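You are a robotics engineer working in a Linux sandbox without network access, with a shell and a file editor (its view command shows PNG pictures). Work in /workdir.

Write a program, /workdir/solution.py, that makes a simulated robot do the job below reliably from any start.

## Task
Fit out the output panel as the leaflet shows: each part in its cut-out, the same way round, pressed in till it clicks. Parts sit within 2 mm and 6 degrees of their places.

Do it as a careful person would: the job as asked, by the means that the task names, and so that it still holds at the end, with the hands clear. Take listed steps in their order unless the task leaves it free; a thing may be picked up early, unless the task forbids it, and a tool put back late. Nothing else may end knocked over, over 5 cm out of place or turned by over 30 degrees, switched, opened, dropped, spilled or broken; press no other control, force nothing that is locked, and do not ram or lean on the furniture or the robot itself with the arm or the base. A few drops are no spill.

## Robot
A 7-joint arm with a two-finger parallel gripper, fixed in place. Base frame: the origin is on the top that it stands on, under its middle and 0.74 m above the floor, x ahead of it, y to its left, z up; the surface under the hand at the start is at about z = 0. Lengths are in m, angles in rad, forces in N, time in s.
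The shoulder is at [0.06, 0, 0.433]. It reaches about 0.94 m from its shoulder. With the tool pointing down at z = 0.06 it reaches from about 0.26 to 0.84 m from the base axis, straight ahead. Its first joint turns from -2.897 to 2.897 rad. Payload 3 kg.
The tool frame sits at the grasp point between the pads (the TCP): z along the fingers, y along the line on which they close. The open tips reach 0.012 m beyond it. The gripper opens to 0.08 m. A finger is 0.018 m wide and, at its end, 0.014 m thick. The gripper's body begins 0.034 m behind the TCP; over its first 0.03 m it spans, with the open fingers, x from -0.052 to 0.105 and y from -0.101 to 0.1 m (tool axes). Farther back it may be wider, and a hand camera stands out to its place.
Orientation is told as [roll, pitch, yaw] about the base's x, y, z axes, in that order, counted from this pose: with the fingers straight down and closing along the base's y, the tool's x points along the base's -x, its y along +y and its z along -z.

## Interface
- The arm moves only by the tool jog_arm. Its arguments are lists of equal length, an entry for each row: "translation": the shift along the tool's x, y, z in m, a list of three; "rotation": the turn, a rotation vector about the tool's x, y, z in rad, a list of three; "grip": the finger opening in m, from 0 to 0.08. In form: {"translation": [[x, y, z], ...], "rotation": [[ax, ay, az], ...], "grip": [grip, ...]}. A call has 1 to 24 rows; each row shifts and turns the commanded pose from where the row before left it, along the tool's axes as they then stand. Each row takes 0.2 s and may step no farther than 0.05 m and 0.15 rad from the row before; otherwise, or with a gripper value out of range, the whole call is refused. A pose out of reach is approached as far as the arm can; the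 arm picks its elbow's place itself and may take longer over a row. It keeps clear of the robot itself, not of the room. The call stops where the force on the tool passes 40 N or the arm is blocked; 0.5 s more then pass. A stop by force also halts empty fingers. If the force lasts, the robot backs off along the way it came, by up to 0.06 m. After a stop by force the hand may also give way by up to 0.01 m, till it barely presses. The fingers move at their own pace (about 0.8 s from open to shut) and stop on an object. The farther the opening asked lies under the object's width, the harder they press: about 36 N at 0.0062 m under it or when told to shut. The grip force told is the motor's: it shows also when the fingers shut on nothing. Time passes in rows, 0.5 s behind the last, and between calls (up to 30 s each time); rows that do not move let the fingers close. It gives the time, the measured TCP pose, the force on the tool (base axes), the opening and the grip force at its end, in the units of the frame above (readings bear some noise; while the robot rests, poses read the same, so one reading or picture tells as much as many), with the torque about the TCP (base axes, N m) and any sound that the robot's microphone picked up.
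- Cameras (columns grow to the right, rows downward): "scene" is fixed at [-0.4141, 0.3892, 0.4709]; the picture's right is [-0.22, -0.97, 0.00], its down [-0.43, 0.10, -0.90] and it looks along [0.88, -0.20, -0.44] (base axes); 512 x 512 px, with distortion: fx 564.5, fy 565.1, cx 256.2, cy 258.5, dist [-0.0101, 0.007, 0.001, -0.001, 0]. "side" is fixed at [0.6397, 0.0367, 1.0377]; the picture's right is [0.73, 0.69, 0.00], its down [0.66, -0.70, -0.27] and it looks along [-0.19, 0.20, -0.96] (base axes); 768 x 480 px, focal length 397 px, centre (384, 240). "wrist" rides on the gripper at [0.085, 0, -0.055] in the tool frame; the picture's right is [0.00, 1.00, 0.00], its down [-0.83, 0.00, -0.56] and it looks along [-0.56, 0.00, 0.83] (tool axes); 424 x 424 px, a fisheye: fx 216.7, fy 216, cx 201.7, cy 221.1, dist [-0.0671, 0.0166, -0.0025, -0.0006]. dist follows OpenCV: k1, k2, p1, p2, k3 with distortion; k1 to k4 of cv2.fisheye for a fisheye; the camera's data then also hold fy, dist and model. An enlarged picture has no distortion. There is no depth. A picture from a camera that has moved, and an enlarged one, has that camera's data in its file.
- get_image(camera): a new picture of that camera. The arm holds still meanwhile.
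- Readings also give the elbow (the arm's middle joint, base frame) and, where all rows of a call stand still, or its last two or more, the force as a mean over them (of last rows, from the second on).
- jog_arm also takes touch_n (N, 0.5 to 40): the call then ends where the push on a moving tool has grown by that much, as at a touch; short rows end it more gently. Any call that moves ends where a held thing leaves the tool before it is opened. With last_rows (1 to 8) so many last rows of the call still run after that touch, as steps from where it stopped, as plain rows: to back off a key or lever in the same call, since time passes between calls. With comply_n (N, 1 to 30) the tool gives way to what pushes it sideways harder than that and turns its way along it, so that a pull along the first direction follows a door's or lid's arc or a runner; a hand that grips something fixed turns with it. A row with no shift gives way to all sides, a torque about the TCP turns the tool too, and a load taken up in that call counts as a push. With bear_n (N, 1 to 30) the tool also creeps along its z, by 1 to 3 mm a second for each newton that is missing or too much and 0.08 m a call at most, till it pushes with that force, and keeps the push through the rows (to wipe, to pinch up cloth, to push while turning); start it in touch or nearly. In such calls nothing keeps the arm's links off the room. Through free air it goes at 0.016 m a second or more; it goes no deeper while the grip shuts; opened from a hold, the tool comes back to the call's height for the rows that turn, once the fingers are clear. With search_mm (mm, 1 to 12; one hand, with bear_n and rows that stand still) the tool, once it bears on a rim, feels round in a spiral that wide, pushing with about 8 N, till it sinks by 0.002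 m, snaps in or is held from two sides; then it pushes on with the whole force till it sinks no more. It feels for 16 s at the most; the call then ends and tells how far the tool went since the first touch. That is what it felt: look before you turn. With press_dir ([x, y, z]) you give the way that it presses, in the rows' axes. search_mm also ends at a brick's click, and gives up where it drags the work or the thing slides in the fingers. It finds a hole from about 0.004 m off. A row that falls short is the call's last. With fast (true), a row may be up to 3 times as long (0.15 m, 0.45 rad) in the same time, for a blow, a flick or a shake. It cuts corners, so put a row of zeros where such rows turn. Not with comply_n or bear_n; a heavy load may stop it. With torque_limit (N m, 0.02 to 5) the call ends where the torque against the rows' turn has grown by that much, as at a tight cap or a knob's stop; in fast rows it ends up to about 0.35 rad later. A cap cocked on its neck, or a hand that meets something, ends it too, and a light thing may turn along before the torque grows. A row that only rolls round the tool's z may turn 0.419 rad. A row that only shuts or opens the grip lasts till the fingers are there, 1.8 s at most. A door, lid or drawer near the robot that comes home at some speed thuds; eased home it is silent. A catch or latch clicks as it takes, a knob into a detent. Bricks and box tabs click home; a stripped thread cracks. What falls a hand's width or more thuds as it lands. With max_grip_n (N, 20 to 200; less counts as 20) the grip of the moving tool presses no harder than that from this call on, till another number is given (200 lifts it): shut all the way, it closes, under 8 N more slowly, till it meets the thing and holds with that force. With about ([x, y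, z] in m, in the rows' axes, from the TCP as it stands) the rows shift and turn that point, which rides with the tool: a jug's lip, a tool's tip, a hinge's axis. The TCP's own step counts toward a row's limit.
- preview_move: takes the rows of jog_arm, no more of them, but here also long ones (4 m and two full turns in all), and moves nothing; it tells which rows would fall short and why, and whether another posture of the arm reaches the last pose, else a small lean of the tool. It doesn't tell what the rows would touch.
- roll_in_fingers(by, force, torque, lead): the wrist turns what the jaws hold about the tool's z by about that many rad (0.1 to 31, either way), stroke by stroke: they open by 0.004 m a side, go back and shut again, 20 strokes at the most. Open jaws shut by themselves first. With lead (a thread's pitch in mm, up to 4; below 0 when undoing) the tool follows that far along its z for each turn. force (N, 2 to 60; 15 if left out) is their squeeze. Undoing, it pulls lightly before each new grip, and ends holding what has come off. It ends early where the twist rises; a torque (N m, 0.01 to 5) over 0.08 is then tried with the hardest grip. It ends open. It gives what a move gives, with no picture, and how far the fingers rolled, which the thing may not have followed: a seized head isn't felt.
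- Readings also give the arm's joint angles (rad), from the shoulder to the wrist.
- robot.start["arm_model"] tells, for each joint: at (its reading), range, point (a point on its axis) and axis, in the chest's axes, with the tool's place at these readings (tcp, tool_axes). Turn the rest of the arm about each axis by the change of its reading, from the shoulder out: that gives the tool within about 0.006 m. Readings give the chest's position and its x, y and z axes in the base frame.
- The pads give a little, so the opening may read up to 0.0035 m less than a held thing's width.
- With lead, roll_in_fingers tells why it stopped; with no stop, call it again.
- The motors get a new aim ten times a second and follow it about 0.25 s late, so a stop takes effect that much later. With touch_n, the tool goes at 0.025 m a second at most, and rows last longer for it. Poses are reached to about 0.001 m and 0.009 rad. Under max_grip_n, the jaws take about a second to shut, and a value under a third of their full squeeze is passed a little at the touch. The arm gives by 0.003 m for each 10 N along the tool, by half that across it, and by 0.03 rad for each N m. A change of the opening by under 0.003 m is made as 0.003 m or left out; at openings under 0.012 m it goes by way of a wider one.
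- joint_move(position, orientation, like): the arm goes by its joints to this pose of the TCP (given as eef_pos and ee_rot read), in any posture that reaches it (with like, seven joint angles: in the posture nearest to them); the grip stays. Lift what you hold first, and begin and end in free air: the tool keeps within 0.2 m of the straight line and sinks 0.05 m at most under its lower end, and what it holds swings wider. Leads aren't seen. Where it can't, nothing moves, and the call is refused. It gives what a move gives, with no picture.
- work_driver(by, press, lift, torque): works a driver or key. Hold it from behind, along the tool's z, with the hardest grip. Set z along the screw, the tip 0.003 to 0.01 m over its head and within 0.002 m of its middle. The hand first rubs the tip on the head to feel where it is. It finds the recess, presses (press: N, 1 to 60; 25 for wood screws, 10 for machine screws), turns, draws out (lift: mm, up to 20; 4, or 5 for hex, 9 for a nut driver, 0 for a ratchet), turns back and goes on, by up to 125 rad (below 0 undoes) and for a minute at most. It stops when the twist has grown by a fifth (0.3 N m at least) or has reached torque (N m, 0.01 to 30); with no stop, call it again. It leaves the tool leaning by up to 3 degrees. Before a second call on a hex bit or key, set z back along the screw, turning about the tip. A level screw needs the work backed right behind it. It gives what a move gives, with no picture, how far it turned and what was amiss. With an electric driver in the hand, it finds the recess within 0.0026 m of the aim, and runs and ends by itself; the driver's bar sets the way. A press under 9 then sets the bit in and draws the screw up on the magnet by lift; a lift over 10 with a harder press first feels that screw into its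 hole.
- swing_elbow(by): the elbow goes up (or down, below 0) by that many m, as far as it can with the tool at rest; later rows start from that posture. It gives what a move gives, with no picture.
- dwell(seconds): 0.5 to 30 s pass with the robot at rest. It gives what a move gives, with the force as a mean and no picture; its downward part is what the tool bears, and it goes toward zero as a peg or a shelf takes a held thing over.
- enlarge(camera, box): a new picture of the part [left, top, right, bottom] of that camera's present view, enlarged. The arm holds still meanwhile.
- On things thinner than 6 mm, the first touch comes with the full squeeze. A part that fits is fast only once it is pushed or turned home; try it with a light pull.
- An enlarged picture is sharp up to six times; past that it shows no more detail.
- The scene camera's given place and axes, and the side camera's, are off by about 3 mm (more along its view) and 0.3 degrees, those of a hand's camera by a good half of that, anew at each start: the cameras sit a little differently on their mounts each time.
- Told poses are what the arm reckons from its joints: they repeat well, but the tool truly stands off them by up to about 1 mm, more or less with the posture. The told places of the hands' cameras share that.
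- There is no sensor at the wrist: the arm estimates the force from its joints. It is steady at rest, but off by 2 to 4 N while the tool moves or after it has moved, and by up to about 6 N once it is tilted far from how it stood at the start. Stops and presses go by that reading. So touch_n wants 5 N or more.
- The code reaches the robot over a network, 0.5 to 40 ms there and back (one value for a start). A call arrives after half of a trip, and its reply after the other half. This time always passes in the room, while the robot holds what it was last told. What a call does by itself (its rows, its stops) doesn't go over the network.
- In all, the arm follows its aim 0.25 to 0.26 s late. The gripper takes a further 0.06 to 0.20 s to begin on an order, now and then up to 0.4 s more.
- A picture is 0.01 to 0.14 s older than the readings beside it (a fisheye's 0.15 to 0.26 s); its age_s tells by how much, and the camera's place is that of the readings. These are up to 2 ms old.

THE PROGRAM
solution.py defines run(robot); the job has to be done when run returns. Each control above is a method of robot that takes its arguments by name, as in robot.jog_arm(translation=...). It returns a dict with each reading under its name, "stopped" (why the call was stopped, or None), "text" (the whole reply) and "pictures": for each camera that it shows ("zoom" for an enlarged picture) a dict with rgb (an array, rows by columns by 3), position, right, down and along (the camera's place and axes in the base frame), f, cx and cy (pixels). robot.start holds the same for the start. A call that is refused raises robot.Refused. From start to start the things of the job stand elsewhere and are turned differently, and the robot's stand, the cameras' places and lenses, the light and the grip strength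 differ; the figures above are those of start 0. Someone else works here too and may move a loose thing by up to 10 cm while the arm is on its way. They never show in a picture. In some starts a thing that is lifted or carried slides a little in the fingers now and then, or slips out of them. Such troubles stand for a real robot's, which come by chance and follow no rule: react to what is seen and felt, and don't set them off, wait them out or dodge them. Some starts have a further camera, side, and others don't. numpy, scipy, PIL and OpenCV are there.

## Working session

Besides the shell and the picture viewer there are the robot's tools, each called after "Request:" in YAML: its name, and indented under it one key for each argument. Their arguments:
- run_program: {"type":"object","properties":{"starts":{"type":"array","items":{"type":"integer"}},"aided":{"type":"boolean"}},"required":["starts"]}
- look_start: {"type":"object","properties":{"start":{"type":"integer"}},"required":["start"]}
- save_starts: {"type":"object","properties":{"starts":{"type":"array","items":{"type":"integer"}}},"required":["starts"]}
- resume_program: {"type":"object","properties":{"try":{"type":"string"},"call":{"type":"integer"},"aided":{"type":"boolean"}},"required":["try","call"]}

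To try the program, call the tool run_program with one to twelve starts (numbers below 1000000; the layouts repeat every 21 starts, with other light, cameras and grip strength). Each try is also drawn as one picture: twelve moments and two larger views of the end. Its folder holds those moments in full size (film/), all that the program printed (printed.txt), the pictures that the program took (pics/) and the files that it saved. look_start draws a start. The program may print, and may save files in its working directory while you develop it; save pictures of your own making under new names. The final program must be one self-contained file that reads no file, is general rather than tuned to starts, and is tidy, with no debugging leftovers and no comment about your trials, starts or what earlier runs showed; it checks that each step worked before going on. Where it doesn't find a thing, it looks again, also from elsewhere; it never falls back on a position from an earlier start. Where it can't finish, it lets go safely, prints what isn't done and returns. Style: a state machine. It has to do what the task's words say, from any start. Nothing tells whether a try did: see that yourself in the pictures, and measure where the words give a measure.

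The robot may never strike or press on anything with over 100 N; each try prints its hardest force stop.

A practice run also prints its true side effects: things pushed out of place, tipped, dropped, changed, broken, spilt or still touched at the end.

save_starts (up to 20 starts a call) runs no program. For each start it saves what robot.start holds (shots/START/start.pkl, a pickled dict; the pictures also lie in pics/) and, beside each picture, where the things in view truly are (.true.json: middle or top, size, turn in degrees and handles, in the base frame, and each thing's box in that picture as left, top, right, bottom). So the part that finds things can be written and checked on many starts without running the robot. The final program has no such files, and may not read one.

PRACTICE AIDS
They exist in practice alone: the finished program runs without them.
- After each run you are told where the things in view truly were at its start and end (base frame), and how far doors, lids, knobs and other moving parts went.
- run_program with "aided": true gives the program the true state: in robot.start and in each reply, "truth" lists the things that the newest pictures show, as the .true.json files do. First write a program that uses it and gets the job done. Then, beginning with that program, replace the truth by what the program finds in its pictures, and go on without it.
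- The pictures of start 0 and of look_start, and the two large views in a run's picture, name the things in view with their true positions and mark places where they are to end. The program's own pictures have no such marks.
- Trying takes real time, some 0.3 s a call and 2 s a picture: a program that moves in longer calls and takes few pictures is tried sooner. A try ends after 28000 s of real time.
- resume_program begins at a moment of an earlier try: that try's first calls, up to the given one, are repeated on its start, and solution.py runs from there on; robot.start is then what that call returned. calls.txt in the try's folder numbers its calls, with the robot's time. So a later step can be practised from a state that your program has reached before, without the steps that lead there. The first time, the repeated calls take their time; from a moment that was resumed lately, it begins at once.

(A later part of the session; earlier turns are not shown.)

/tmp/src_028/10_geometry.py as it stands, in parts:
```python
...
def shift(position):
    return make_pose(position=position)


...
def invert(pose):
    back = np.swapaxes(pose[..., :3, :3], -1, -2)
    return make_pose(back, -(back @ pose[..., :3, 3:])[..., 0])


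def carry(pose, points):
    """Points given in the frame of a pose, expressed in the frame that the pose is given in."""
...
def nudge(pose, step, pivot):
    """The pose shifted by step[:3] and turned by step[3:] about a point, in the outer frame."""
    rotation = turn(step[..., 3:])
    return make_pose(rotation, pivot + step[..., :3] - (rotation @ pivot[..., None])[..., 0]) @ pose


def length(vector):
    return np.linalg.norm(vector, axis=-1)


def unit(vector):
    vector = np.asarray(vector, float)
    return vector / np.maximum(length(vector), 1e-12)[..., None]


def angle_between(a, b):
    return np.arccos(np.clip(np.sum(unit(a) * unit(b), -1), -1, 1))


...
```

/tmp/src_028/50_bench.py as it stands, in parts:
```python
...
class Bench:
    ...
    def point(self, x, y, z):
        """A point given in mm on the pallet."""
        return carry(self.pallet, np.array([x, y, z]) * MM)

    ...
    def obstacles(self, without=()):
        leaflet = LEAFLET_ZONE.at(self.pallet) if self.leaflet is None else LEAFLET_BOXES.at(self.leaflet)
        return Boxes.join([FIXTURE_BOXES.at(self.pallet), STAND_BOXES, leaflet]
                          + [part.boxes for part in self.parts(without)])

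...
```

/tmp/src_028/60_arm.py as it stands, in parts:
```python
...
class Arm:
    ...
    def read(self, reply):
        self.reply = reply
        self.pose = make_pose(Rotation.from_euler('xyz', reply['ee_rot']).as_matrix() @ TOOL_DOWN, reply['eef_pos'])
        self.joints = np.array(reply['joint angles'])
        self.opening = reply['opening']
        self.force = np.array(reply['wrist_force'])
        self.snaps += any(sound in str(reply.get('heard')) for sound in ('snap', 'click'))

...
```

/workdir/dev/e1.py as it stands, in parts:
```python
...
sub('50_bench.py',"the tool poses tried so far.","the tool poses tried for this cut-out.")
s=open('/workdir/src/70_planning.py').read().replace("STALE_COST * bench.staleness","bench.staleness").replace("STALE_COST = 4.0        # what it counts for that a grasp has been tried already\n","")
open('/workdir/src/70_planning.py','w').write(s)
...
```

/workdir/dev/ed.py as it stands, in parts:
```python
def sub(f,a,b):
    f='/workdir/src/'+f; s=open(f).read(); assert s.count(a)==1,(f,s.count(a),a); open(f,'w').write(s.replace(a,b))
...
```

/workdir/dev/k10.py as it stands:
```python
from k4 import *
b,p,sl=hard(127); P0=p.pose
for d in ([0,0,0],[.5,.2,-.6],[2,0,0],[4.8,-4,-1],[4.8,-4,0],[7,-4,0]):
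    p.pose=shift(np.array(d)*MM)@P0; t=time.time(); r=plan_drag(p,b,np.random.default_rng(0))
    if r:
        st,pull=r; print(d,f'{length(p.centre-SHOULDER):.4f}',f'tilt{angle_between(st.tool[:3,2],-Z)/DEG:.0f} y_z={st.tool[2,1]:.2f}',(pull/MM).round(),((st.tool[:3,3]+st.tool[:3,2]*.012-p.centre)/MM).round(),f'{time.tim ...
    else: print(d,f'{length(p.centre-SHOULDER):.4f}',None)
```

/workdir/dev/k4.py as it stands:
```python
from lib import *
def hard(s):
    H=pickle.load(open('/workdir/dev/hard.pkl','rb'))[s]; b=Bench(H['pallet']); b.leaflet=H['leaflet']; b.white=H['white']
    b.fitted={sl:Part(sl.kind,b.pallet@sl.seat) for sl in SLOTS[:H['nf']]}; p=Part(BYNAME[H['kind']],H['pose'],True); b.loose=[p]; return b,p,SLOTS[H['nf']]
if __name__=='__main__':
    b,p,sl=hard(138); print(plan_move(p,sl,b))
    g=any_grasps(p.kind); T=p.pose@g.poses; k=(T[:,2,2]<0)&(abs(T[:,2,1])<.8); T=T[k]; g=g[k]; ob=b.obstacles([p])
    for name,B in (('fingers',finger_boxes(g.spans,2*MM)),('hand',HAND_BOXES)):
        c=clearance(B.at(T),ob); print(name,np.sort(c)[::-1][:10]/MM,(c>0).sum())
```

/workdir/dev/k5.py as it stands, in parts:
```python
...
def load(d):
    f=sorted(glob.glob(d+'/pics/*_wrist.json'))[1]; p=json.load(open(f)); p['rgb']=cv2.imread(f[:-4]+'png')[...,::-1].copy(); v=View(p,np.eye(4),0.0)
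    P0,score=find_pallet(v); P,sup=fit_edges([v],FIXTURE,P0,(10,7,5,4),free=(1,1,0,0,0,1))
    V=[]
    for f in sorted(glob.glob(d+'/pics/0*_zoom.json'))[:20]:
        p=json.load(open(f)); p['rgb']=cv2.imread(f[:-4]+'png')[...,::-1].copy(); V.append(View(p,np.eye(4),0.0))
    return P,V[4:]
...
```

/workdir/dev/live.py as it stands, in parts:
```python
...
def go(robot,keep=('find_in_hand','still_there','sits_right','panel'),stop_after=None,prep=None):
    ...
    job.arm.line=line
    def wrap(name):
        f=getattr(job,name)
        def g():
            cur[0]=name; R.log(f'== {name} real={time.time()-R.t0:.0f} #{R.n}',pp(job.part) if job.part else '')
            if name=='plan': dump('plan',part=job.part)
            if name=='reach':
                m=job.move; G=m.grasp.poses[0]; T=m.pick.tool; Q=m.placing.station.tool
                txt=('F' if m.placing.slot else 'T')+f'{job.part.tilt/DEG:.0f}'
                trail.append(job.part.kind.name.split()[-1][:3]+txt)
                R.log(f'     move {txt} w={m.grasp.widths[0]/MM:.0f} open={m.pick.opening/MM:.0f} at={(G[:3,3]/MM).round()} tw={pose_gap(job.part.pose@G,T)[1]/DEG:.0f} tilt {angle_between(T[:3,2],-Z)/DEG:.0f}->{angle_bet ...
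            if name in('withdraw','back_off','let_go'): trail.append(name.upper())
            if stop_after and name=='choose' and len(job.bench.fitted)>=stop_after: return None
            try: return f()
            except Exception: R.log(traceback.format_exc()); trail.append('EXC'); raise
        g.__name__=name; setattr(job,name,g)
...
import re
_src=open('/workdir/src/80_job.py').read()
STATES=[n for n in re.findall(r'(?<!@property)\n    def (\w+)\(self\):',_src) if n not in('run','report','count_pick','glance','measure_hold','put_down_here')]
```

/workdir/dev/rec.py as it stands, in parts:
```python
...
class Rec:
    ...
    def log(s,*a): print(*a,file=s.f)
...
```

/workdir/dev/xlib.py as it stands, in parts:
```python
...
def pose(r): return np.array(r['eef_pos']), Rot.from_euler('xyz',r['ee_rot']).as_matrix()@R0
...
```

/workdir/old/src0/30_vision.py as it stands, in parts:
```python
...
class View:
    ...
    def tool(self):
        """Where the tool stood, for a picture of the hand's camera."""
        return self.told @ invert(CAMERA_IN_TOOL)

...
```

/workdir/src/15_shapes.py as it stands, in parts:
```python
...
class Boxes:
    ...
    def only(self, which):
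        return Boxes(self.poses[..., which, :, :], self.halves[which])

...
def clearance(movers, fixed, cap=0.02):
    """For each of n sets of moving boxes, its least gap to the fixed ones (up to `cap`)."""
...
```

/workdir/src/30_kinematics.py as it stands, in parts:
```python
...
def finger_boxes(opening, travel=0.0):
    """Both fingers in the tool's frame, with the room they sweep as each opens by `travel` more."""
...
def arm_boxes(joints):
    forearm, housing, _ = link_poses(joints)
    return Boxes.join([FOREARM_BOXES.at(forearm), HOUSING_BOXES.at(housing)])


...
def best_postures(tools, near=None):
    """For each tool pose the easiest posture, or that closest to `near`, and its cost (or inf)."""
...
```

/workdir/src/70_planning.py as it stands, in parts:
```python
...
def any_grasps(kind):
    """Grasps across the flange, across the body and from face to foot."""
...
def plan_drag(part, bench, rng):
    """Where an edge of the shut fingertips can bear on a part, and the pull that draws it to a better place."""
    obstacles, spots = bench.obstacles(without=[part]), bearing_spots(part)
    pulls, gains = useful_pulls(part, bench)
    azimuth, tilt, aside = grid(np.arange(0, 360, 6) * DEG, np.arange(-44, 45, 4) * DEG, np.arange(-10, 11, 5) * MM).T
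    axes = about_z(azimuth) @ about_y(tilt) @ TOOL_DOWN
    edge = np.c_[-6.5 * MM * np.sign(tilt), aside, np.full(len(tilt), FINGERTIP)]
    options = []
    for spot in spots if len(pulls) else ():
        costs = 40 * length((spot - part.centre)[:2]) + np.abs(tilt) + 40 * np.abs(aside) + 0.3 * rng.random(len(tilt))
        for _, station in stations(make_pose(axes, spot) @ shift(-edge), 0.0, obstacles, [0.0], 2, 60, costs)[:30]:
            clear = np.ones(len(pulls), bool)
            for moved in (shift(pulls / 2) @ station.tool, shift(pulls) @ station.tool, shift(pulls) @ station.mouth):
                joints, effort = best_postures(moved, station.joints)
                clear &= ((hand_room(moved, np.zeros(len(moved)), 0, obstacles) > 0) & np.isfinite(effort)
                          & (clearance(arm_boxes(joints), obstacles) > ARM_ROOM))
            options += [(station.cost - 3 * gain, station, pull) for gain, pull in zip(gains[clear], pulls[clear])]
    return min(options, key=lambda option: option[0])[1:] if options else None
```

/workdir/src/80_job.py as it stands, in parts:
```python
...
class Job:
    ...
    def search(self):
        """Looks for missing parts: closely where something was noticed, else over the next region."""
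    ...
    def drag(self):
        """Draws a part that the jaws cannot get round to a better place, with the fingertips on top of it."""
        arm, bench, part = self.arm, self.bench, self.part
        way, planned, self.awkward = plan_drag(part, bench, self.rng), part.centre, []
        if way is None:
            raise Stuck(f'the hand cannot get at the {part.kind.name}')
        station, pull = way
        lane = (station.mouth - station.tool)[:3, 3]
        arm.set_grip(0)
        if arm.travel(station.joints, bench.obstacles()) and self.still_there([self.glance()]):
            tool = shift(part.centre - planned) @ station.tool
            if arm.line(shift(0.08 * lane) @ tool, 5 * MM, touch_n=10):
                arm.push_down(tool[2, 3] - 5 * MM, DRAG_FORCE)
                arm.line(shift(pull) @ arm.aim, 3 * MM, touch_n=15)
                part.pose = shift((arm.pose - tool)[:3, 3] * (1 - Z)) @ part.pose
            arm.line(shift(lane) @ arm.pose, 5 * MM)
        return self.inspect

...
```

```bash
cd /workdir; awk '/^== drag/{p=1} /^== inspect/{p=0} p' runs/033_start127/log.txt | grep -v "dwell\|enlarge" | cut -c1-160; grep -E "^==|found|LOSE|move T|move F|still" runs/033_start127/log.txt | grep -v joint_move | cut -c1-160 | head -40
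```

```text
== drag real=12 #9 lamp(338.5,136.1,8.2 t85)
  #10 jog_arm t=584.2 real=13+3.6 {'n': 1, 'g': 0.0} [0.8352, 0.2956, 0.1074] F=[1.4, 0.6, 1.1] op=0.0 {'mean force': [1.38, 0.72, 1.18]}
  #11 joint_move t=585.6 real=17+0.8 {} [0.828, 0.3257, 0.0879] F=[2.5, 1.4, 0.5] op=0.0 dq=0.01 q=[0.14, 1.38, 0.41, 0.96, 0.42, 0.45, 1.79] 
     fit part n=1 free=110000 d=[ 0.16  0.22  0.13  0.   -0.   -0.  ] sup=0.93
     still_there True 238/278
  #14 jog_arm t=589.7 real=19+1.8 {'touch_n': 10, 'n': 12, 'g': 0.0} [0.8277, 0.3258, 0.0341] F=[1.1, 0.0, 1.2] op=0.0 
        line ok=True err=[-0.11  0.48  1.31  0.03  0.08 -0.12]
  #15 jog_arm t=590.4 real=21+0.5 {'n': 1, 'g': 0.0} [0.8274, 0.3259, 0.0317] F=[2.0, -0.5, 1.1] op=0.0 
        line ok=True err=[-0.41  0.58  0.41  0.05  0.12 -0.19]
  #16 jog_arm t=591.1 real=21+0.5 {'n': 1, 'g': 0.0} [0.8273, 0.3246, 0.0303] F=[1.4, -0.1, 1.7] op=0.0 
        line ok=True err=[-0.63 -0.54  1.01  0.03  0.08 -0.12]
  #17 jog_arm t=591.9 real=22+0.6 {'n': 1, 'g': 0.0} [0.8282, 0.3256, 0.0297] F=[-0.2, -1.3, 4.3] op=0.0 
        line ok=True err=[ 0.12  0.24  2.41  0.03  0.08 -0.23]
  #18 jog_arm t=592.6 real=22+0.6 {'n': 1, 'g': 0.0} [0.8294, 0.3248, 0.0294] F=[-1.3, -1.9, 7.4] op=0.0 
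        line ok=True err=[ 1.44 -0.47  4.11 -0.01  0.   -0.31]
  #19 jog_arm t=596.5 real=23+2.9 {'touch_n': 15, 'n': 17, 'g': 0.0} [0.785, 0.3496, 0.0253] F=[0.3, 0.2, 0.6] op=0.0 
        line ok=True err=[ 0.34 -0.67  0.01  0.03  0.08 -0.23]
  #20 jog_arm t=599.6 real=26+1.8 {'n': 13, 'g': 0.0} [0.7844, 0.3487, 0.0857] F=[1.1, -3.0, -1.1] op=0.0 
        line ok=True err=[-0.6  -0.9   0.4   0.02  0.04  0.04]
== drag real=40 #30 lamp(323.2,163.1,7.9 t85)
  #31 jog_arm t=619.8 real=41+2.3 {'n': 1, 'g': 0.0} [0.7521, 0.3778, 0.156] F=[1.0, 1.4, 2.2] op=0.0 {'mean force': [0.98, 1.4, 2.29]}
  #32 joint_move t=620.7 real=43+0.5 {} [0.7518, 0.378, 0.1959] F=[-0.4, 1.3, 0.6] op=0.0 dq=0.02 q=[0.52, 1.1, -0.03, 0.94, 0.02, 1.1, 1.02] 
  #33 joint_move t=622.3 real=44+0.9 {} [0.8159, 0.3483, 0.0873] F=[1.4, -0.1, -0.8] op=0.0 dq=0.05 q=[0.27, 1.33, 0.24, 0.97, 0.69, 0.47, 1.7] 
     fit part n=1 free=110000 d=[-0.1   0.2  -0.09 -0.   -0.    0.  ] sup=0.94
     still_there True 229/267
  #36 jog_arm t=626.4 real=46+1.6 {'touch_n': 10, 'n': 12, 'g': 0.0} [0.8156, 0.3484, 0.0326] F=[1.3, -0.6, 1.0] op=0.0 
        line ok=True err=[-0.2  -0.05  0.08  0.08  0.2  -0.01]
  #37 jog_arm t=627.1 real=47+0.5 {'n': 1, 'g': 0.0} [0.8154, 0.3485, 0.0312] F=[1.7, -0.7, 0.7] op=0.0 
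        line ok=True err=[-0.4   0.05  0.18  0.08  0.2  -0.01]
  #38 jog_arm t=627.8 real=48+0.6 {'n': 1, 'g': 0.0} [0.8158, 0.3478, 0.0306] F=[0.6, -0.5, 4.0] op=0.0 
        line ok=True err=[-0.12 -0.64  1.58  0.13  0.04 -0.12]
  #39 jog_arm t=628.5 real=48+0.6 {'n': 1, 'g': 0.0} [0.817, 0.3478, 0.0303] F=[0.1, -0.4, 6.0] op=0.0 
        line ok=True err=[ 1.07 -0.83  3.28  0.1  -0.04 -0.08]
  #40 jog_arm t=632.5 real=49+2.7 {'touch_n': 15, 'n': 17, 'g': 0.0} [0.7655, 0.3483, 0.0275] F=[2.2, -0.6, 0.4] op=0.0 
        line ok=True err=[-0.43 -0.33  0.48  0.17  0.12 -0.16]
  #41 jog_arm t=635.6 real=52+1.6 {'n': 13, 'g': 0.0} [0.7651, 0.348, 0.0882] F=[1.7, -1.0, -1.0] op=0.0 
        line ok=True err=[-0.4  -0.3   0.7  -0.1   0.05  0.11]
== drag real=126 #129 lamp(317.1,165.5,7.6 t84)
  #130 jog_arm t=731.7 real=127+2.6 {'n': 1, 'g': 0.0} [0.767, 0.3696, 0.1554] F=[0.9, 2.0, 1.0] op=0.0 {'mean force': [0.89, 1.93, 1.03]}
  #131 joint_move t=733.8 real=129+1.1 {} [0.8079, 0.3515, 0.0877] F=[0.1, 1.8, -0.4] op=0.0 dq=0.03 q=[0.24, 1.34, 0.28, 0.96, 0.49, 0.54, 1.76] 
     fit part n=1 free=110000 d=[-0.21 -0.14 -0.15  0.   -0.   -0.  ] sup=0.91
     still_there True 273/341
  #134 jog_arm t=737.9 real=131+1.6 {'touch_n': 10, 'n': 12, 'g': 0.0} [0.8083, 0.3513, 0.0329] F=[0.8, 2.1, 0.3] op=0.0 
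        line ok=True err=[ 0.06  0.1   0.49 -0.05 -0.08 -0.07]
  #135 jog_arm t=738.6 real=133+0.4 {'n': 1, 'g': 0.0} [0.8081, 0.3511, 0.0316] F=[0.7, 0.5, 1.2] op=0.0 
        line ok=True err=[-0.14 -0.1   0.69 -0.05 -0.08 -0.07]
  #136 jog_arm t=739.3 real=133+0.5 {'n': 1, 'g': 0.0} [0.8087, 0.3512, 0.0305] F=[-0.9, 0.0, 5.2] op=0.0 
        line ok=True err=[ 0.42 -0.03  1.59 -0.07 -0.17 -0.14]
  #137 jog_arm t=740.1 real=134+0.9 {'n': 1, 'g': 0.0} [0.8085, 0.3512, 0.0304] F=[0.3, 0.0, 5.5] op=0.0 
        line ok=True err=[ 0.6   0.04  2.59 -0.1  -0.26 -0.09]
  #138 jog_arm t=740.8 real=135+0.6 {'n': 1, 'g': 0.0} [0.8091, 0.351, 0.0302] F=[0.0, -0.3, 6.8] op=0.0 
        line ok=True err=[ 1.34 -0.08  3.49 -0.01 -0.34 -0.12]
  #139 jog_arm t=744.7 real=135+2.6 {'touch_n': 15, 'n': 17, 'g': 0.0} [0.7588, 0.3521, 0.027] F=[1.1, -0.3, 3.4] op=0.0 
        line ok=True err=[ 1.04  1.02  0.29 -0.07 -0.17 -0.14]
  #140 jog_arm t=747.8 real=138+1.7 {'n': 13, 'g': 0.0} [0.7597, 0.3525, 0.0874] F=[1.8, -0.6, -0.7] op=0.0 
        line ok=True err=[0.9  0.4  0.4  0.03 0.09 0.07]
== drag real=156 #152 lamp(305.8,169.7,8.3 t86)
  #153 jog_arm t=773.3 real=157+3.0 {'n': 1, 'g': 0.0} [0.769, 0.357, 0.1118] F=[0.0, 3.9, 0.4] op=0.0 {'mean force': [0.07, 3.9, 0.26]}
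  #154 joint_move t=774.6 real=161+0.8 {} [0.7686, 0.3569, 0.3119] F=[0.4, 2.0, 0.8] op=0.0 dq=0.02 q=[0.51, 0.92, 0.02, 0.99, -0.28, 1.18, -1.74] 
  #155 joint_move t=779.9 real=161+3.2 {} [0.8075, 0.3525, 0.0881] F=[0.2, 0.0, -0.1] op=0.0 dq=0.01 q=[0.34, 1.32, 0.1, 0.94, 0.73, 0.6, 1.68] 
     fit part n=1 free=110000 d=[-0.15  0.25 -0.1   0.   -0.   -0.  ] sup=0.90
     still_there True 290/349
  #158 jog_arm t=784.0 real=166+1.7 {'touch_n': 10, 'n': 12, 'g': 0.0} [0.8072, 0.3527, 0.0334] F=[0.4, 0.1, 0.9] op=0.0 
        line ok=True err=[-0.22  0.73  0.44 -0.18  0.06 -0.12]
  #159 jog_arm t=784.7 real=168+0.5 {'n': 1, 'g': 0.0} [0.8071, 0.3527, 0.0315] F=[1.5, 1.3, 0.4] op=0.0 
        line ok=True err=[-0.32  0.73  0.04 -0.18  0.06 -0.12]
  #160 jog_arm t=785.4 real=168+0.8 {'n': 1, 'g': 0.0} [0.8076, 0.3523, 0.0309] F=[-0.5, 1.0, 2.6] op=0.0 
        line ok=True err=[ 0.08  0.54  1.44 -0.21 -0.03 -0.18]
  #161 jog_arm t=786.1 real=169+0.7 {'n': 1, 'g': 0.0} [0.8082, 0.3521, 0.0309] F=[-1.2, 2.4, 6.1] op=0.0 
        line ok=True err=[ 0.73  0.44  3.44 -0.16 -0.05 -0.07]
  #162 jog_arm t=790.1 real=170+3.0 {'touch_n': 15, 'n': 17, 'g': 0.0} [0.759, 0.3392, 0.027] F=[2.7, -0.4, 0.4] op=0.0 
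        line ok=True err=[-0.17  0.48 -0.46 -0.21 -0.03 -0.18]
  #163 jog_arm t=793.0 real=173+1.7 {'n': 12, 'g': 0.0} [0.7587, 0.3395, 0.086] F=[1.7, -0.4, 0.9] op=0.0 
        line ok=True err=[-0.3   0.3  -1.    0.03  0.09  0.07]
== drag real=188 #174 lamp(293.8,172.1,7.9 t85)
  #175 jog_arm t=811.7 real=189+3.2 {'n': 1, 'g': 0.0} [0.7053, 0.3141, 0.0902] F=[1.3, 2.1, 0.0] op=0.0 {'mean force': [1.36, 2.12, -0.02]}
  #176 joint_move t=814.8 real=192+2.0 {} [0.7976, 0.3542, 0.0882] F=[0.6, -0.1, -0.9] op=0.0 dq=0.01 q=[0.3, 1.28, 0.18, 1.03, 0.67, 0.54, 1.67] 
     fit part n=1 free=110000 d=[-0.14  0.3  -0.1  -0.   -0.    0.  ] sup=0.88
     still_there True 271/332
  #179 jog_arm t=818.9 real=196+1.8 {'touch_n': 10, 'n': 12, 'g': 0.0} [0.7971, 0.3539, 0.0331] F=[1.2, 1.1, 0.9] op=0.0 
        line ok=True err=[-0.8   0.01  0.35 -0.02  0.01  0.17]
  #180 jog_arm t=819.6 real=197+0.5 {'n': 1, 'g': 0.0} [0.7976, 0.354, 0.032] F=[1.4, 2.0, 0.2] op=0.0 
        line ok=True err=[-0.3   0.11  0.75 -0.02  0.01  0.17]
  #181 jog_arm t=820.3 real=198+0.6 {'n': 1, 'g': 0.0} [0.7978, 0.3537, 0.0309] F=[1.2, 1.6, 2.4] op=0.0 
        line ok=True err=[-0.19 -0.16  1.65 -0.05 -0.08  0.1 ]
  #182 jog_arm t=821.0 real=198+0.7 {'n': 1, 'g': 0.0} [0.7987, 0.3538, 0.0311] F=[0.5, 1.8, 4.8] op=0.0 
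        line ok=True err=[ 0.68 -0.11  3.85  0.03 -0.21  0.15]
  #183 jog_arm t=821.8 real=199+0.9 {'n': 1, 'g': 0.0} [0.7991, 0.3538, 0.0311] F=[-0.4, 1.6, 5.7] op=0.0 
        line ok=True err=[ 1.46 -0.11  4.95  0.03 -0.21  0.15]
  #184 jog_arm t=825.7 real=200+3.2 {'touch_n': 15, 'n': 17, 'g': 0.0} [0.7491, 0.3414, 0.0262] F=[1.1, 1.0, 0.7] op=0.0 
        line ok=True err=[-0.24  0.43  0.05  0.06 -0.12  0.1 ]
  #185 jog_arm t=828.8 real=203+1.8 {'n': 13, 'g': 0.0} [0.7486, 0.3413, 0.0855] F=[1.4, 0.5, -1.6] op=0.0 
        line ok=True err=[-0.5  -0.1  -0.7  -0.08  0.12  0.12]
== inspect real=0 #0 lamp(338.2,136.2,8.4 t85)
     found 3 views ['lamp(338.5,136.1,8.2 t85)'] left [] 0.6s
== plan real=8 #9 lamp(338.5,136.1,8.2 t85)
== drag real=12 #9 lamp(338.5,136.1,8.2 t85)
     still_there True 238/278
== inspect real=28 #20 lamp(295.9,160.5,8.1 t85)
     found 3 views ['lamp(323.2,163.1,7.9 t85)'] left [] 0.2s
== plan real=37 #30 lamp(323.2,163.1,7.9 t85)
== drag real=40 #30 lamp(323.2,163.1,7.9 t85)
     still_there True 229/267
== inspect real=53 #41 lamp(273.0,162.6,7.8 t85)
     found 3 views [] left [array([313., 161.,  11.])] 0.2s
     found 4 views [] left [array([312., 161.,  11.])] 0.3s
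     LOSE
== choose real=72 #65 lamp(273.0,162.6,7.8 t85)
== search real=72 #65 lamp(273.0,162.6,7.8 t85)
     found 12 views ['lamp(316.5,165.1,7.6 t85)'] left [] 1.3s
== choose real=84 #83 lamp(273.0,162.6,7.8 t85)
== search real=84 #83 lamp(273.0,162.6,7.8 t85)
     found 12 views [] left [] 0.9s
== choose real=97 #101 lamp(273.0,162.6,7.8 t85)
== search real=97 #101 lamp(273.0,162.6,7.8 t85)
     found 12 views ['breaker(329.2,-131.4,17.1 t54)', 'lamp(316.9,165.4,7.0 t86)'] left [] 1.9s
== choose real=111 #119 lamp(273.0,162.6,7.8 t85)
== inspect real=111 #119 lamp(316.9,165.4,7.0 t86)
     found 3 views ['lamp(317.1,165.5,7.6 t84)'] left [] 0.3s
== plan real=122 #129 lamp(317.1,165.5,7.6 t84)
== drag real=126 #129 lamp(317.1,165.5,7.6 t84)
     still_there True 273/341
== inspect real=140 #140 lamp(267.5,166.1,7.5 t84)
     found 3 views ['lamp(305.8,169.7,8.3 t86)'] left [] 0.3s
== plan real=153 #152 lamp(305.8,169.7,8.3 t86)
== drag real=156 #152 lamp(305.8,169.7,8.3 t86)
     still_there True 290/349
== inspect real=174 #163 lamp(257.6,156.6,8.2 t86)
     found 3 views ['lamp(293.8,172.1,7.9 t85)'] left [] 0.3s
== plan real=184 #174 lamp(293.8,172.1,7.9 t85)
== drag real=188 #174 lamp(293.8,172.1,7.9 t85)
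     still_there True 271/332
== inspect real=205 #185 lamp(245.2,159.2,7.8 t85)
```

```bash
cd /workdir/dev; export OMP_NUM_THREADS=1 OPENBLAS_NUM_THREADS=1; python - <<'E'
from ed import *
sub('70_planning.py','''        costs = 40 * length((spot - part.centre)[:2]) + np.abs(tilt) + 40 * np.abs(aside) + 0.3 * rng.random(len(tilt))
''','''        costs = 40 * length((spot - part.centre)[:2]) + stance_costs
''')
sub('70_planning.py','''    options = []
    for spot in spots if''','''    stance_costs, options = 3 * np.abs(tilt) + 400 * np.abs(aside) + 0.3 * rng.random(len(tilt)), []
    for spot in spots if''')
sub('80_job.py',"part.pose = shift((arm.pose - tool)[:3, 3] * (1 - Z)) @ part.pose","part.pose = shift(pull / 2) @ part.pose")
s=open('live.py').read()
s=s.replace("    def wrap(name):\n","""    pd=lib.plan_drag
    def plan_drag(part,bench,rng):
        r=pd(part,bench,rng); trail.append('DRAG')
        if r: R.log('     drag tilt',round(angle_between(r[0].tool[:3,2],-Z)/DEG),'part in tool',(carry(invert(r[0].tool),part.centre)/MM).round(1),'axis',(part.pose[:3,2]@r[0].tool[:3,:3]).round(2),'pull',(r[1]/MM).round(),'axis',part.pose[:3,2].round(2))
        return r
    lib.plan_drag=plan_drag
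    def wrap(name):
""")
open('live.py','w').write(s)
E
python k10.py
```

```text
[0, 0, 0] 0.9479 tilt40 y_z=0.00 [-50.   0.   0.] [-2.  4. 11.] 1s
[0.5, 0.2, -0.6] 0.9487 tilt40 y_z=0.00 [-50.   0.   0.] [-2.  4. 11.] 1s
[2, 0, 0] 0.9496 tilt40 y_z=0.00 [-50.   0.   0.] [-2.  4. 11.] 1s
[4.8, -4, -1] 0.9510 tilt40 y_z=0.00 [-50.   0.   0.] [-5.  7. 11.] 1s
[4.8, -4, 0] 0.9505 tilt40 y_z=0.00 [-48.  13.   0.] [-6.  7. 11.] 1s
[7, -4, 0] 0.9524 tilt36 y_z=0.00 [-7. 13.  0.] [ 2. -2. 11.] 1s
```

Request:
resume_program:
  try: "029_start127"
  call: 515

```text
start 127: the program ran to its end; ended at 659 s after 55 calls; force stops 0; side effects: none; picture: runs/034_start127/film.png
truly, at the start (base frame, m): mains outlet middle [0.25, 0.319, 0.025], turned 55.0 degrees; mains outlet middle [0.167, 0.274, 0.028], turned 178.0 degrees; volt meter middle [0.752, 0.072, 0.027], turned 106.0 degrees; charging module middle [0.637, 0.031, 0.01], turned 172.0 degrees; rocker switch middle [0.711, 0.334, 0.017], turned 97.0 degrees; reset breaker middle [0.834, 0.058, 0.017], turned -158.0 degrees; pilot lamp middle [0.788, 0.348, 0.008], turned 82.0 degrees; panel leaflet middle [0.515, 0.459, 0.133], turned 0.0 degrees; output panel middle [0.505, 0.19, 0.042], turned 0.0 degrees; output panel pallet middle [0.505, 0.19, 0.023], turned 0.0 degrees
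truly, at the end (base frame, m): mains outlet middle [0.473, 0.188, 0.038], turned 0.0 degrees; mains outlet middle [0.415, 0.188, 0.038], turned 0.0 degrees; volt meter middle [0.541, 0.212, 0.039], turned 0.0 degrees; charging module middle [0.541, 0.164, 0.037], turned 0.0 degrees; rocker switch middle [0.603, 0.21, 0.041], turned 0.0 degrees; reset breaker middle [0.834, 0.058, 0.017], turned -158.0 degrees; pilot lamp middle [0.842, 0.341, 0.008], turned 119.0 degrees; panel leaflet middle [0.515, 0.459, 0.133], turned 0.0 degrees; output panel middle [0.505, 0.19, 0.042], turned 0.0 degrees; output panel pallet middle [0.505, 0.19, 0.023], turned 0.0 degrees
Cannot go on: the hand cannot get at the pilot lamp
Not fitted: pilot lamp, reset breaker
DRAG DRAG DRAG EXC LET_GO real=75
```

```bash
cd /workdir; grep -E "^==|found|drag tilt|jog_arm" runs/034_start127/log.txt | cut -c1-190 | head -50
```

```text
== inspect real=0 #0 lamp(338.2,136.2,8.4 t85)
     found 3 views ['lamp(338.5,136.1,8.2 t85)'] left [] 0.6s
== plan real=8 #9 lamp(338.5,136.1,8.2 t85)
== drag real=12 #9 lamp(338.5,136.1,8.2 t85)
     drag tilt 40 part in tool [-7.9  3.2 19.8] axis [-0.49 -0.7  -0.52] pull [-48.  13.   0.] axis [-0.98 -0.16  0.08]
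  #10 jog_arm t=584.1 real=13+3.6 {'n': 1, 'g': 0.0} [0.8352, 0.2956, 0.1074] F=[1.4, 0.7, 1.2] op=0.0 {'mean force': [1.37, 0.72, 1.18]}
  #14 jog_arm t=589.5 real=19+1.8 {'touch_n': 10, 'n': 12, 'g': 0.0} [0.8356, 0.3211, 0.0329] F=[0.7, -1.2, 1.8] op=0.0 
  #15 jog_arm t=590.2 real=20+0.5 {'n': 1, 'g': 0.0} [0.8357, 0.3212, 0.0314] F=[1.5, -1.4, 1.1] op=0.0 
  #16 jog_arm t=591.0 real=21+0.6 {'n': 1, 'g': 0.0} [0.8359, 0.3211, 0.0301] F=[0.1, -0.4, 3.5] op=0.0 
  #17 jog_arm t=591.7 real=21+0.7 {'n': 1, 'g': 0.0} [0.8372, 0.3209, 0.03] F=[-1.5, -1.3, 5.9] op=0.0 
  #18 jog_arm t=592.4 real=22+0.7 {'n': 1, 'g': 0.0} [0.837, 0.3206, 0.0299] F=[1.2, -1.0, 7.3] op=0.0 
  #19 jog_arm t=596.4 real=23+2.9 {'touch_n': 15, 'n': 17, 'g': 0.0} [0.7879, 0.3334, 0.0268] F=[0.9, 0.3, 0.2] op=0.0 
  #20 jog_arm t=599.5 real=26+1.8 {'n': 13, 'g': 0.0} [0.7884, 0.3327, 0.0874] F=[2.0, -3.3, -1.2] op=0.0 
== inspect real=28 #20 lamp(314.4,142.2,8.1 t85)
     found 3 views ['lamp(338.7,143.8,8.0 t85)'] left [] 0.2s
== plan real=38 #31 lamp(338.7,143.8,8.0 t85)
== drag real=40 #31 lamp(338.7,143.8,8.0 t85)
     drag tilt 40 part in tool [-7.9  8.2 19.9] axis [-0.56 -0.59 -0.58] pull [-50.   0.   0.] axis [-0.95 -0.3   0.09]
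  #32 jog_arm t=617.6 real=41+2.5 {'n': 1, 'g': 0.0} [0.8152, 0.3308, 0.1128] F=[-0.2, 0.5, -0.8] op=0.0 {'mean force': [-0.21, 0.62, -0.73]}
  #36 jog_arm t=628.5 real=49+1.7 {'touch_n': 10, 'n': 12, 'g': 0.0} [0.8319, 0.3312, 0.0325] F=[0.1, 0.4, 0.1] op=0.0 
  #37 jog_arm t=629.2 real=51+0.5 {'n': 1, 'g': 0.0} [0.8318, 0.3311, 0.031] F=[0.7, -1.0, 0.9] op=0.0 
  #38 jog_arm t=630.0 real=51+0.6 {'n': 1, 'g': 0.0} [0.8326, 0.332, 0.0307] F=[0.0, -1.6, 3.6] op=0.0 
  #39 jog_arm t=630.7 real=52+0.7 {'n': 1, 'g': 0.0} [0.8335, 0.3318, 0.0304] F=[-1.7, -1.9, 5.0] op=0.0 
  #40 jog_arm t=631.4 real=52+0.7 {'n': 1, 'g': 0.0} [0.8333, 0.3318, 0.0303] F=[0.6, -1.1, 6.1] op=0.0 
  #41 jog_arm t=635.3 real=53+3.1 {'touch_n': 15, 'n': 17, 'g': 0.0} [0.7814, 0.3319, 0.0263] F=[2.2, 0.3, -0.8] op=0.0 
  #42 jog_arm t=638.5 real=56+1.8 {'n': 13, 'g': 0.0} [0.7805, 0.3312, 0.0862] F=[0.3, -0.2, -1.8] op=0.0 
== inspect real=58 #42 lamp(313.9,143.8,8.0 t85)
     found 3 views ['lamp(337.1,151.6,8.0 t84)'] left [] 0.2s
== plan real=68 #53 lamp(337.1,151.6,8.0 t84)
== drag real=70 #53 lamp(337.1,151.6,8.0 t84)
== let_go real=71 #53 lamp(337.1,151.6,8.0 t84)
  #54 jog_arm t=658.6 real=71+3.9 {'touch_n': 10, 'n': 12, 'g': 0.0} [0.8144, 0.3318, 0.1715] F=[-0.7, 2.1, -2.2] op=0.0 
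```

```bash
cd /workdir; python - <<'E'
import glob,re
for f in sorted(glob.glob('runs/0[12]*_start*/log.txt'),key=lambda f:(int(re.search(r'start(\d+)',f)[1])%21,f)):
    L=open(f).read().split('\n'); s=int(re.search(r'start(\d+)',f)[1])
    for i,l in enumerate(L):
        if 'still_there False' in l:
            j=i
            while not L[j].startswith('=='): j-=1
            m=re.search(r'(\w+)\(([-\d.]+),([-\d.]+),([-\d.]+) t(\d+)',L[j]); 
            if not m: continue
            k=i
            while k<len(L) and not L[k].startswith('== plan'): k+=1
            n=re.search(r'(\w+)\(([-\d.]+),([-\d.]+),([-\d.]+) t(\d+)',L[k]) if k<len(L) else None
            if n: print(s%21,f[5:17],m[1],m[2],m[3],'->',n[1],round(float(n[2])-float(m[2])),round(float(n[3])-float(m[3])),'call',L[j].split()[3])
E
grep TRAIL runs/015_start43/log.txt runs/010_start1/log.txt
```

```text
0 014_start42/ lamp 96.1 -176.3 -> lamp 0 0 call #424
0 014_start42/ lamp 96.1 -176.4 -> lamp 0 0 call #443
0 014_start42/ lamp 96.1 -176.2 -> lamp 0 0 call #462
0 014_start42/ lamp 96.2 -176.3 -> lamp 0 0 call #481
0 014_start42/ lamp 96.1 -176.4 -> lamp 0 0 call #500
0 014_start42/ lamp 96.2 -176.1 -> lamp 0 0 call #519
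0 014_start42/ lamp 96.2 -176.2 -> lamp 0 0 call #538
0 014_start42/ lamp 96.1 -176.3 -> lamp 0 0 call #557
0 014_start42/ lamp 96.2 -176.3 -> lamp 0 0 call #576
0 014_start42/ lamp 96.2 -176.2 -> lamp 0 0 call #595
0 014_start42/ lamp 96.0 -176.3 -> lamp 0 0 call #614
0 014_start42/ lamp 96.0 -176.1 -> lamp 0 0 call #633
0 014_start42/ lamp 96.4 -176.1 -> lamp 0 0 call #652
1 015_start43/ module 132.3 -158.5 -> module -95 -19 call #221
1 022_start85/ lamp 283.1 158.2 -> lamp 60 -26 call #612
2 014_start44/ lamp 29.0 -234.9 -> lamp 0 0 call #468
2 014_start44/ lamp 29.0 -235.0 -> lamp 0 0 call #488
2 014_start44/ lamp 29.0 -234.9 -> lamp 0 0 call #508
2 014_start44/ lamp 29.1 -234.9 -> lamp 0 0 call #528
2 014_start44/ lamp 28.9 -234.8 -> lamp 0 0 call #548
2 014_start44/ lamp 29.0 -234.9 -> lamp 0 0 call #568
2 014_start44/ lamp 29.0 -235.0 -> lamp 0 0 call #588
2 014_start44/ lamp 29.0 -234.9 -> lamp 0 0 call #608
2 014_start44/ lamp 28.9 -235.0 -> lamp 0 0 call #628
2 014_start44/ lamp 29.0 -235.0 -> lamp 0 0 call #648
2 014_start44/ lamp 29.0 -235.0 -> lamp 0 0 call #668
2 014_start44/ lamp 29.0 -234.9 -> lamp 0 0 call #688
2 014_start44/ lamp 29.0 -234.8 -> lamp 0 0 call #708
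2 028_start107 module 342.2 -142.4 -> module -7 -94 call #260
3 014_start45/ meter 284.2 -131.5 -> meter 54 -64 call #181
3 014_start45/ lamp 348.3 -98.5 -> lamp 0 0 call #481
3 014_start45/ lamp 347.9 -98.6 -> lamp 0 0 call #500
3 014_start45/ lamp 348.0 -98.7 -> lamp 0 0 call #519
3 014_start45/ lamp 348.1 -98.6 -> lamp 0 0 call #538
3 014_start45/ lamp 348.0 -98.4 -> lamp 0 0 call #557
3 014_start45/ lamp 348.1 -98.6 -> lamp 0 0 call #576
3 014_start45/ lamp 348.1 -98.5 -> lamp 0 0 call #595
3 014_start45/ lamp 348.1 -98.4 -> lamp 0 0 call #614
3 014_start45/ lamp 348.3 -98.5 -> lamp 0 0 call #633
3 014_start45/ lamp 348.1 -98.6 -> lamp 0 0 call #652
3 014_start45/ lamp 348.1 -98.6 -> lamp 0 0 call #671
3 014_start45/ lamp 348.1 -98.6 -> lamp 0 0 call #690
3 014_start45/ lamp 348.2 -98.4 -> lamp 0 0 call #709
3 014_start45/ lamp 348.1 -98.6 -> lamp 0 0 call #728
5 014_start47/ lamp 171.5 -105.5 -> lamp 0 0 call #377
5 014_start47/ lamp 171.4 -105.5 -> lamp 0 0 call #396
5 014_start47/ lamp 171.4 -105.4 -> lamp 0 0 call #415
5 014_start47/ lamp 171.4 -105.5 -> lamp 0 0 call #434
5 014_start47/ lamp 171.3 -105.5 -> lamp 0 0 call #453
5 014_start47/ lamp 171.7 -105.5 -> lamp 0 0 call #472
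5 014_start47/ lamp 171.5 -105.5 -> lamp 0 0 call #491
5 014_start47/ lamp 171.4 -105.5 -> lamp 0 0 call #510
5 014_start47/ lamp 171.4 -105.5 -> lamp 0 0 call #529
5 014_start47/ lamp 171.4 -105.6 -> lamp 0 0 call #548
5 014_start47/ lamp 171.5 -105.5 -> lamp 0 0 call #567
5 014_start47/ lamp 171.4 -105.4 -> lamp 0 0 call #586
5 014_start47/ lamp 171.3 -105.4 -> lamp 0 0 call #605
5 014_start47/ lamp 171.4 -105.6 -> lamp 0 0 call #624
7 014_start49/ lamp 48.8 -174.4 -> lamp 0 0 call #427
7 014_start49/ lamp 48.9 -174.5 -> lamp 0 0 call #446
7 014_start49/ lamp 48.8 -174.5 -> lamp 0 0 call #465
7 014_start49/ lamp 48.9 -174.5 -> lamp 0 0 call #484
7 014_start49/ lamp 48.9 -174.6 -> lamp 0 0 call #503
7 014_start49/ lamp 49.0 -174.5 -> lamp 0 0 call #522
7 014_start49/ lamp 48.8 -174.6 -> lamp 0 0 call #541
7 014_start49/ lamp 48.9 -174.5 -> lamp 0 0 call #560
7 014_start49/ lamp 48.9 -174.5 -> lamp 0 0 call #579
7 014_start49/ lamp 49.0 -174.5 -> lamp 0 0 call #598
7 014_start49/ lamp 48.9 -174.5 -> lamp 0 0 call #617
7 014_start49/ lamp 48.8 -174.6 -> lamp 0 0 call #636
7 014_start49/ lamp 49.0 -174.7 -> lamp 0 0 call #655
7 018_start70/ outlet -185.4 -131.4 -> outlet 63 -13 call #112
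7 028_start112 module 351.7 -57.4 -> module 64 -6 call #280
8 014_start50/ module 171.3 -42.2 -> module 0 0 call #266
8 014_start50/ module 171.1 -42.1 -> module 0 0 call #285
8 014_start50/ module 171.3 -42.1 -> module 0 0 call #304
8 014_start50/ module 171.3 -42.1 -> module 0 0 call #323
8 014_start50/ module 171.3 -42.2 -> module 0 0 call #342
8 014_start50/ module 171.2 -42.1 -> module 0 0 call #361
8 014_start50/ module 171.3 -42.0 -> module 0 0 call #380
8 014_start50/ module 171.2 -42.1 -> module 0 0 call #399
8 014_start50/ module 171.2 -42.1 -> module 0 0 call #418
8 014_start50/ module 171.5 -42.0 -> module 0 0 call #437
8 014_start50/ module 171.5 -42.3 -> module 0 0 call #456
8 014_start50/ module 171.2 -42.0 -> module 0 0 call #475
8 014_start50/ module 171.4 -42.0 -> module 0 0 call #494
8 014_start50/ module 171.3 -42.2 -> module 0 0 call #513
8 022_start92/ outlet -156.9 -145.5 -> outlet -57 -37 call #163
10 014_start52/ module 210.1 -116.1 -> module 0 0 call #249
10 014_start52/ module 210.1 -116.2 -> module 0 0 call #268
10 014_start52/ module 210.2 -116.2 -> module 0 0 call #287
10 014_start52/ module 210.1 -116.2 -> module 0 0 call #306
10 014_start52/ module 210.2 -116.2 -> module 0 0 call #325
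10 014_start52/ module 210.2 -116.2 -> module 0 0 call #344
10 014_start52/ module 210.3 -116.3 -> module 0 0 call #363
10 014_start52/ module 210.2 -116.2 -> module 0 0 call #382
10 014_start52/ module 210.2 -116.1 -> module 0 0 call #401
10 014_start52/ module 210.0 -116.1 -> module 0 0 call #420
10 014_start52/ module 210.2 -116.1 -> module 0 0 call #439
10 014_start52/ module 210.2 -116.2 -> module 0 0 call #458
10 014_start52/ module 210.0 -116.2 -> module 0 0 call #477
10 014_start52/ module 210.0 -116.1 -> module 0 0 call #496
11 014_start53/ module 164.6 -62.2 -> module 0 0 call #220
11 014_start53/ lamp 307.3 -117.8 -> lamp 0 0 call #375
11 014_start53/ lamp 307.4 -117.8 -> lamp 0 0 call #394
11 014_start53/ lamp 307.2 -117.7 -> lamp 0 0 call #413
11 014_start53/ lamp 307.4 -117.9 -> lamp 0 0 call #432
11 014_start53/ lamp 307.4 -117.8 -> lamp 0 0 call #451
11 014_start53/ lamp 307.4 -117.7 -> lamp 0 0 call #470
11 014_start53/ lamp 307.2 -117.8 -> lamp 0 0 call #489
11 014_start53/ lamp 307.4 -117.9 -> lamp 0 0 call #508
11 014_start53/ lamp 307.3 -117.7 -> lamp 0 0 call #527
11 014_start53/ lamp 307.4 -117.7 -> lamp 0 0 call #546
11 014_start53/ lamp 307.4 -117.8 -> lamp 0 0 call #565
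11 014_start53/ lamp 307.4 -117.7 -> lamp 0 0 call #584
11 014_start53/ lamp 307.3 -117.7 -> lamp 0 0 call #603
11 014_start53/ lamp 307.2 -117.8 -> lamp 0 0 call #622
12 014_start54/ breaker 149.5 -235.3 -> breaker 0 0 call #533
12 014_start54/ breaker 149.4 -235.1 -> breaker 0 0 call #546
12 014_start54/ breaker 149.4 -235.2 -> breaker 0 0 call #559
12 014_start54/ breaker 149.5 -235.2 -> breaker 0 0 call #572
12 014_start54/ breaker 149.4 -235.1 -> breaker 0 0 call #585
12 014_start54/ breaker 149.4 -235.2 -> breaker 0 0 call #598
12 014_start54/ breaker 149.5 -235.1 -> breaker 0 0 call #611
12 014_start54/ breaker 149.5 -235.2 -> breaker 0 0 call #624
12 014_start54/ breaker 149.5 -235.3 -> breaker 0 0 call #637
12 014_start54/ breaker 149.4 -235.2 -> breaker 0 0 call #650
12 014_start54/ breaker 149.6 -235.2 -> breaker 0 0 call #663
12 014_start54/ breaker 149.4 -235.2 -> breaker 0 0 call #676
12 023_start96/ switch 151.6 -234.6 -> switch -83 -1 call #411
runs/015_start43/log.txt:TRAIL outF0 outT30 outF0 metF1 modT83 LOSE@inspect modT83 slid(-0,6,8|0.8) modF0 swiF0 lamT86 slid(-0,-0,16|0.9) slid(-2,2,2|0.9) lamT86 slid(-1,-1,9|0.9) lamT86 slid(-2,1,4|0.9) lamF1 breT54 breF0 real=821 calls=586 fitted=7
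```

```bash
cd /workdir/dev; export OMP_NUM_THREADS=1 OPENBLAS_NUM_THREADS=1; cat > k11.py <<'E'
from k4 import *
b,p,sl=hard(127)
def poses(run):
    f=open(f'../runs/{run}/rec.pkl','rb'); L=[]
    while True:
        try: r=pickle.load(f)
        except EOFError: break
        if r['tag']=='plan': L.append(r['part'][2])
    return L
print('leaflet',(carry(invert(b.pallet),b.leaflet[:3,3])/MM).round())
for P in poses('033_start127')[:6]+poses('034_start127')[1:]:
    p.pose=P; ob=b.obstacles([p]); g=any_grasps(p.kind); T=P@g.poses; k=(T[:,2,2]<-.3)&(abs(T[:,2,1])<.8); g=g[k]; T=T[k]
    print((carry(invert(b.pallet),p.centre)/MM).round(),P[:3,2].round(2),f'{length(p.centre-SHOULDER):.3f}')
    spots=carry(T,5*MM*Z); lev=unit(np.cross(Z,T[:,:3,1]))*np.clip(T[:,2,1:2],-7*DEG,7*DEG)
    for d in (0,15,30,45,-15,-30):
        W=nudge(nudge(T,np.c_[0*lev,lev],spots),np.r_[0,0,0,0,0,d*DEG],spots)
        sp=2*np.abs(carry(invert(W)@P,p.kind.shape.corners)[...,1]).max(1)
        f=clearance(finger_boxes(sp,2*MM).at(W),ob); k=np.flatnonzero(f>0); j,e=best_postures(W[k]); k=k[np.isfinite(e)]; j=j[np.isfinite(e)]
        if not len(k): print('  ',d,'none reach'); continue
        h=np.array([clearance(HAND_BOXES.only([i]).at(W[k]),ob) for i in range(6)]); a=clearance(arm_boxes(j),ob); best=np.argmax(np.minimum(h.min(0),a-4*MM))
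        print('  ',d,len(k),'f',round(f[k[best]]/MM,1),'hand',(h[:,best]/MM).round(),'arm',round(a[best]/MM),'tilt',round(angle_between(W[k[best],:3,2],-Z)/DEG),'w',g.widths[k[best]].round(3))
E
python k11.py
```

```text
leaflet [ 17. 173.   0.]
```

```bash
cd /workdir/dev; export OMP_NUM_THREADS=1 OPENBLAS_NUM_THREADS=1; python - <<'E'
s=open('k11.py').read()
a=s.index('for P in poses'); e=s.index('\n',a)
s=s[:a]+"""P0=p.pose.copy(); c0=p.centre
for P in [nudge(P0,np.r_[b.point(x,y,0)[:2]-c0[:2],0,0,0,yaw*DEG],c0) for x,y,yaw in ((337,151.6,16),(323,163,20),(306,170,25),(306,170,10))]:"""+s[e:]
open('k11.py','w').write(s)
E
python k11.py
```

```text
leaflet [ 17. 173.   0.]
[337. 152.   8.] [-0.9  -0.43  0.08] 0.952
   0 none reach
   15 none reach
   30 none reach
   45 none reach
   -15 none reach
   -30 none reach
[323. 163.   8.] [-0.87 -0.49  0.08] 0.945
   0 36 f 2.8 hand [-13.  19.  20.  -3.  20.  20.] arm 16 tilt 25 w 0.017
   15 22 f 2.3 hand [-18.  20.  20.  17.  11. -14.] arm 20 tilt 30 w 0.017
   30 21 f 2.8 hand [-4. -1. 20. 20. 20. 20.] arm 20 tilt 35 w 0.017
   45 none reach
   -15 22 f 2.7 hand [ -2.  19.  20. -19.  20.  20.] arm 9 tilt 25 w 0.017
   -30 16 f 0.4 hand [  9.  14.   7. -13.  20.  20.] arm -1 tilt 30 w 0.017
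[306. 170.   8.] [-0.82 -0.56  0.08] 0.934
   0 58 f 3.2 hand [-27.  20.  20.  -9.  20.  20.] arm 17 tilt 20 w 0.017
   15 48 f 0.9 hand [-16. -13.  18.  20.  20.  20.] arm 20 tilt 50 w 0.017
   30 42 f 1.8 hand [-2.  1. 20. 20. 20. 20.] arm 20 tilt 35 w 0.017
   45 149 f 1.9 hand [  5.  20. -22. -23. -15. -21.] arm -13 tilt 36 w 0.034
   -15 54 f 3.1 hand [-18.  20.  20. -20.  20.  20.] arm 10 tilt 20 w 0.017
   -30 50 f 1.1 hand [  7.  20.  16. -16.  20.  10.] arm 2 tilt 20 w 0.017
[306. 170.   8.] [-0.94 -0.33  0.08] 0.934
   0 58 f 3.2 hand [-19.  20.  20. -22.  20.  20.] arm 9 tilt 20 w 0.017
   15 56 f 1.3 hand [-29.  20.  20. -13.  20.  20.] arm 14 tilt 20 w 0.017
   30 46 f 0.8 hand [-19. -13.  18.  20.  20.  20.] arm 20 tilt 50 w 0.017
   45 42 f 1.4 hand [-1. -2. 20. 20. 20. 20.] arm 20 tilt 40 w 0.017
   -15 62 f 1.2 hand [  6.  20.  14. -17.  20.   9.] arm 1 tilt 20 w 0.017
   -30 51 f 2.5 hand [13. -4. -7. -8. 20. 20.] arm -8 tilt 25 w 0.017
```

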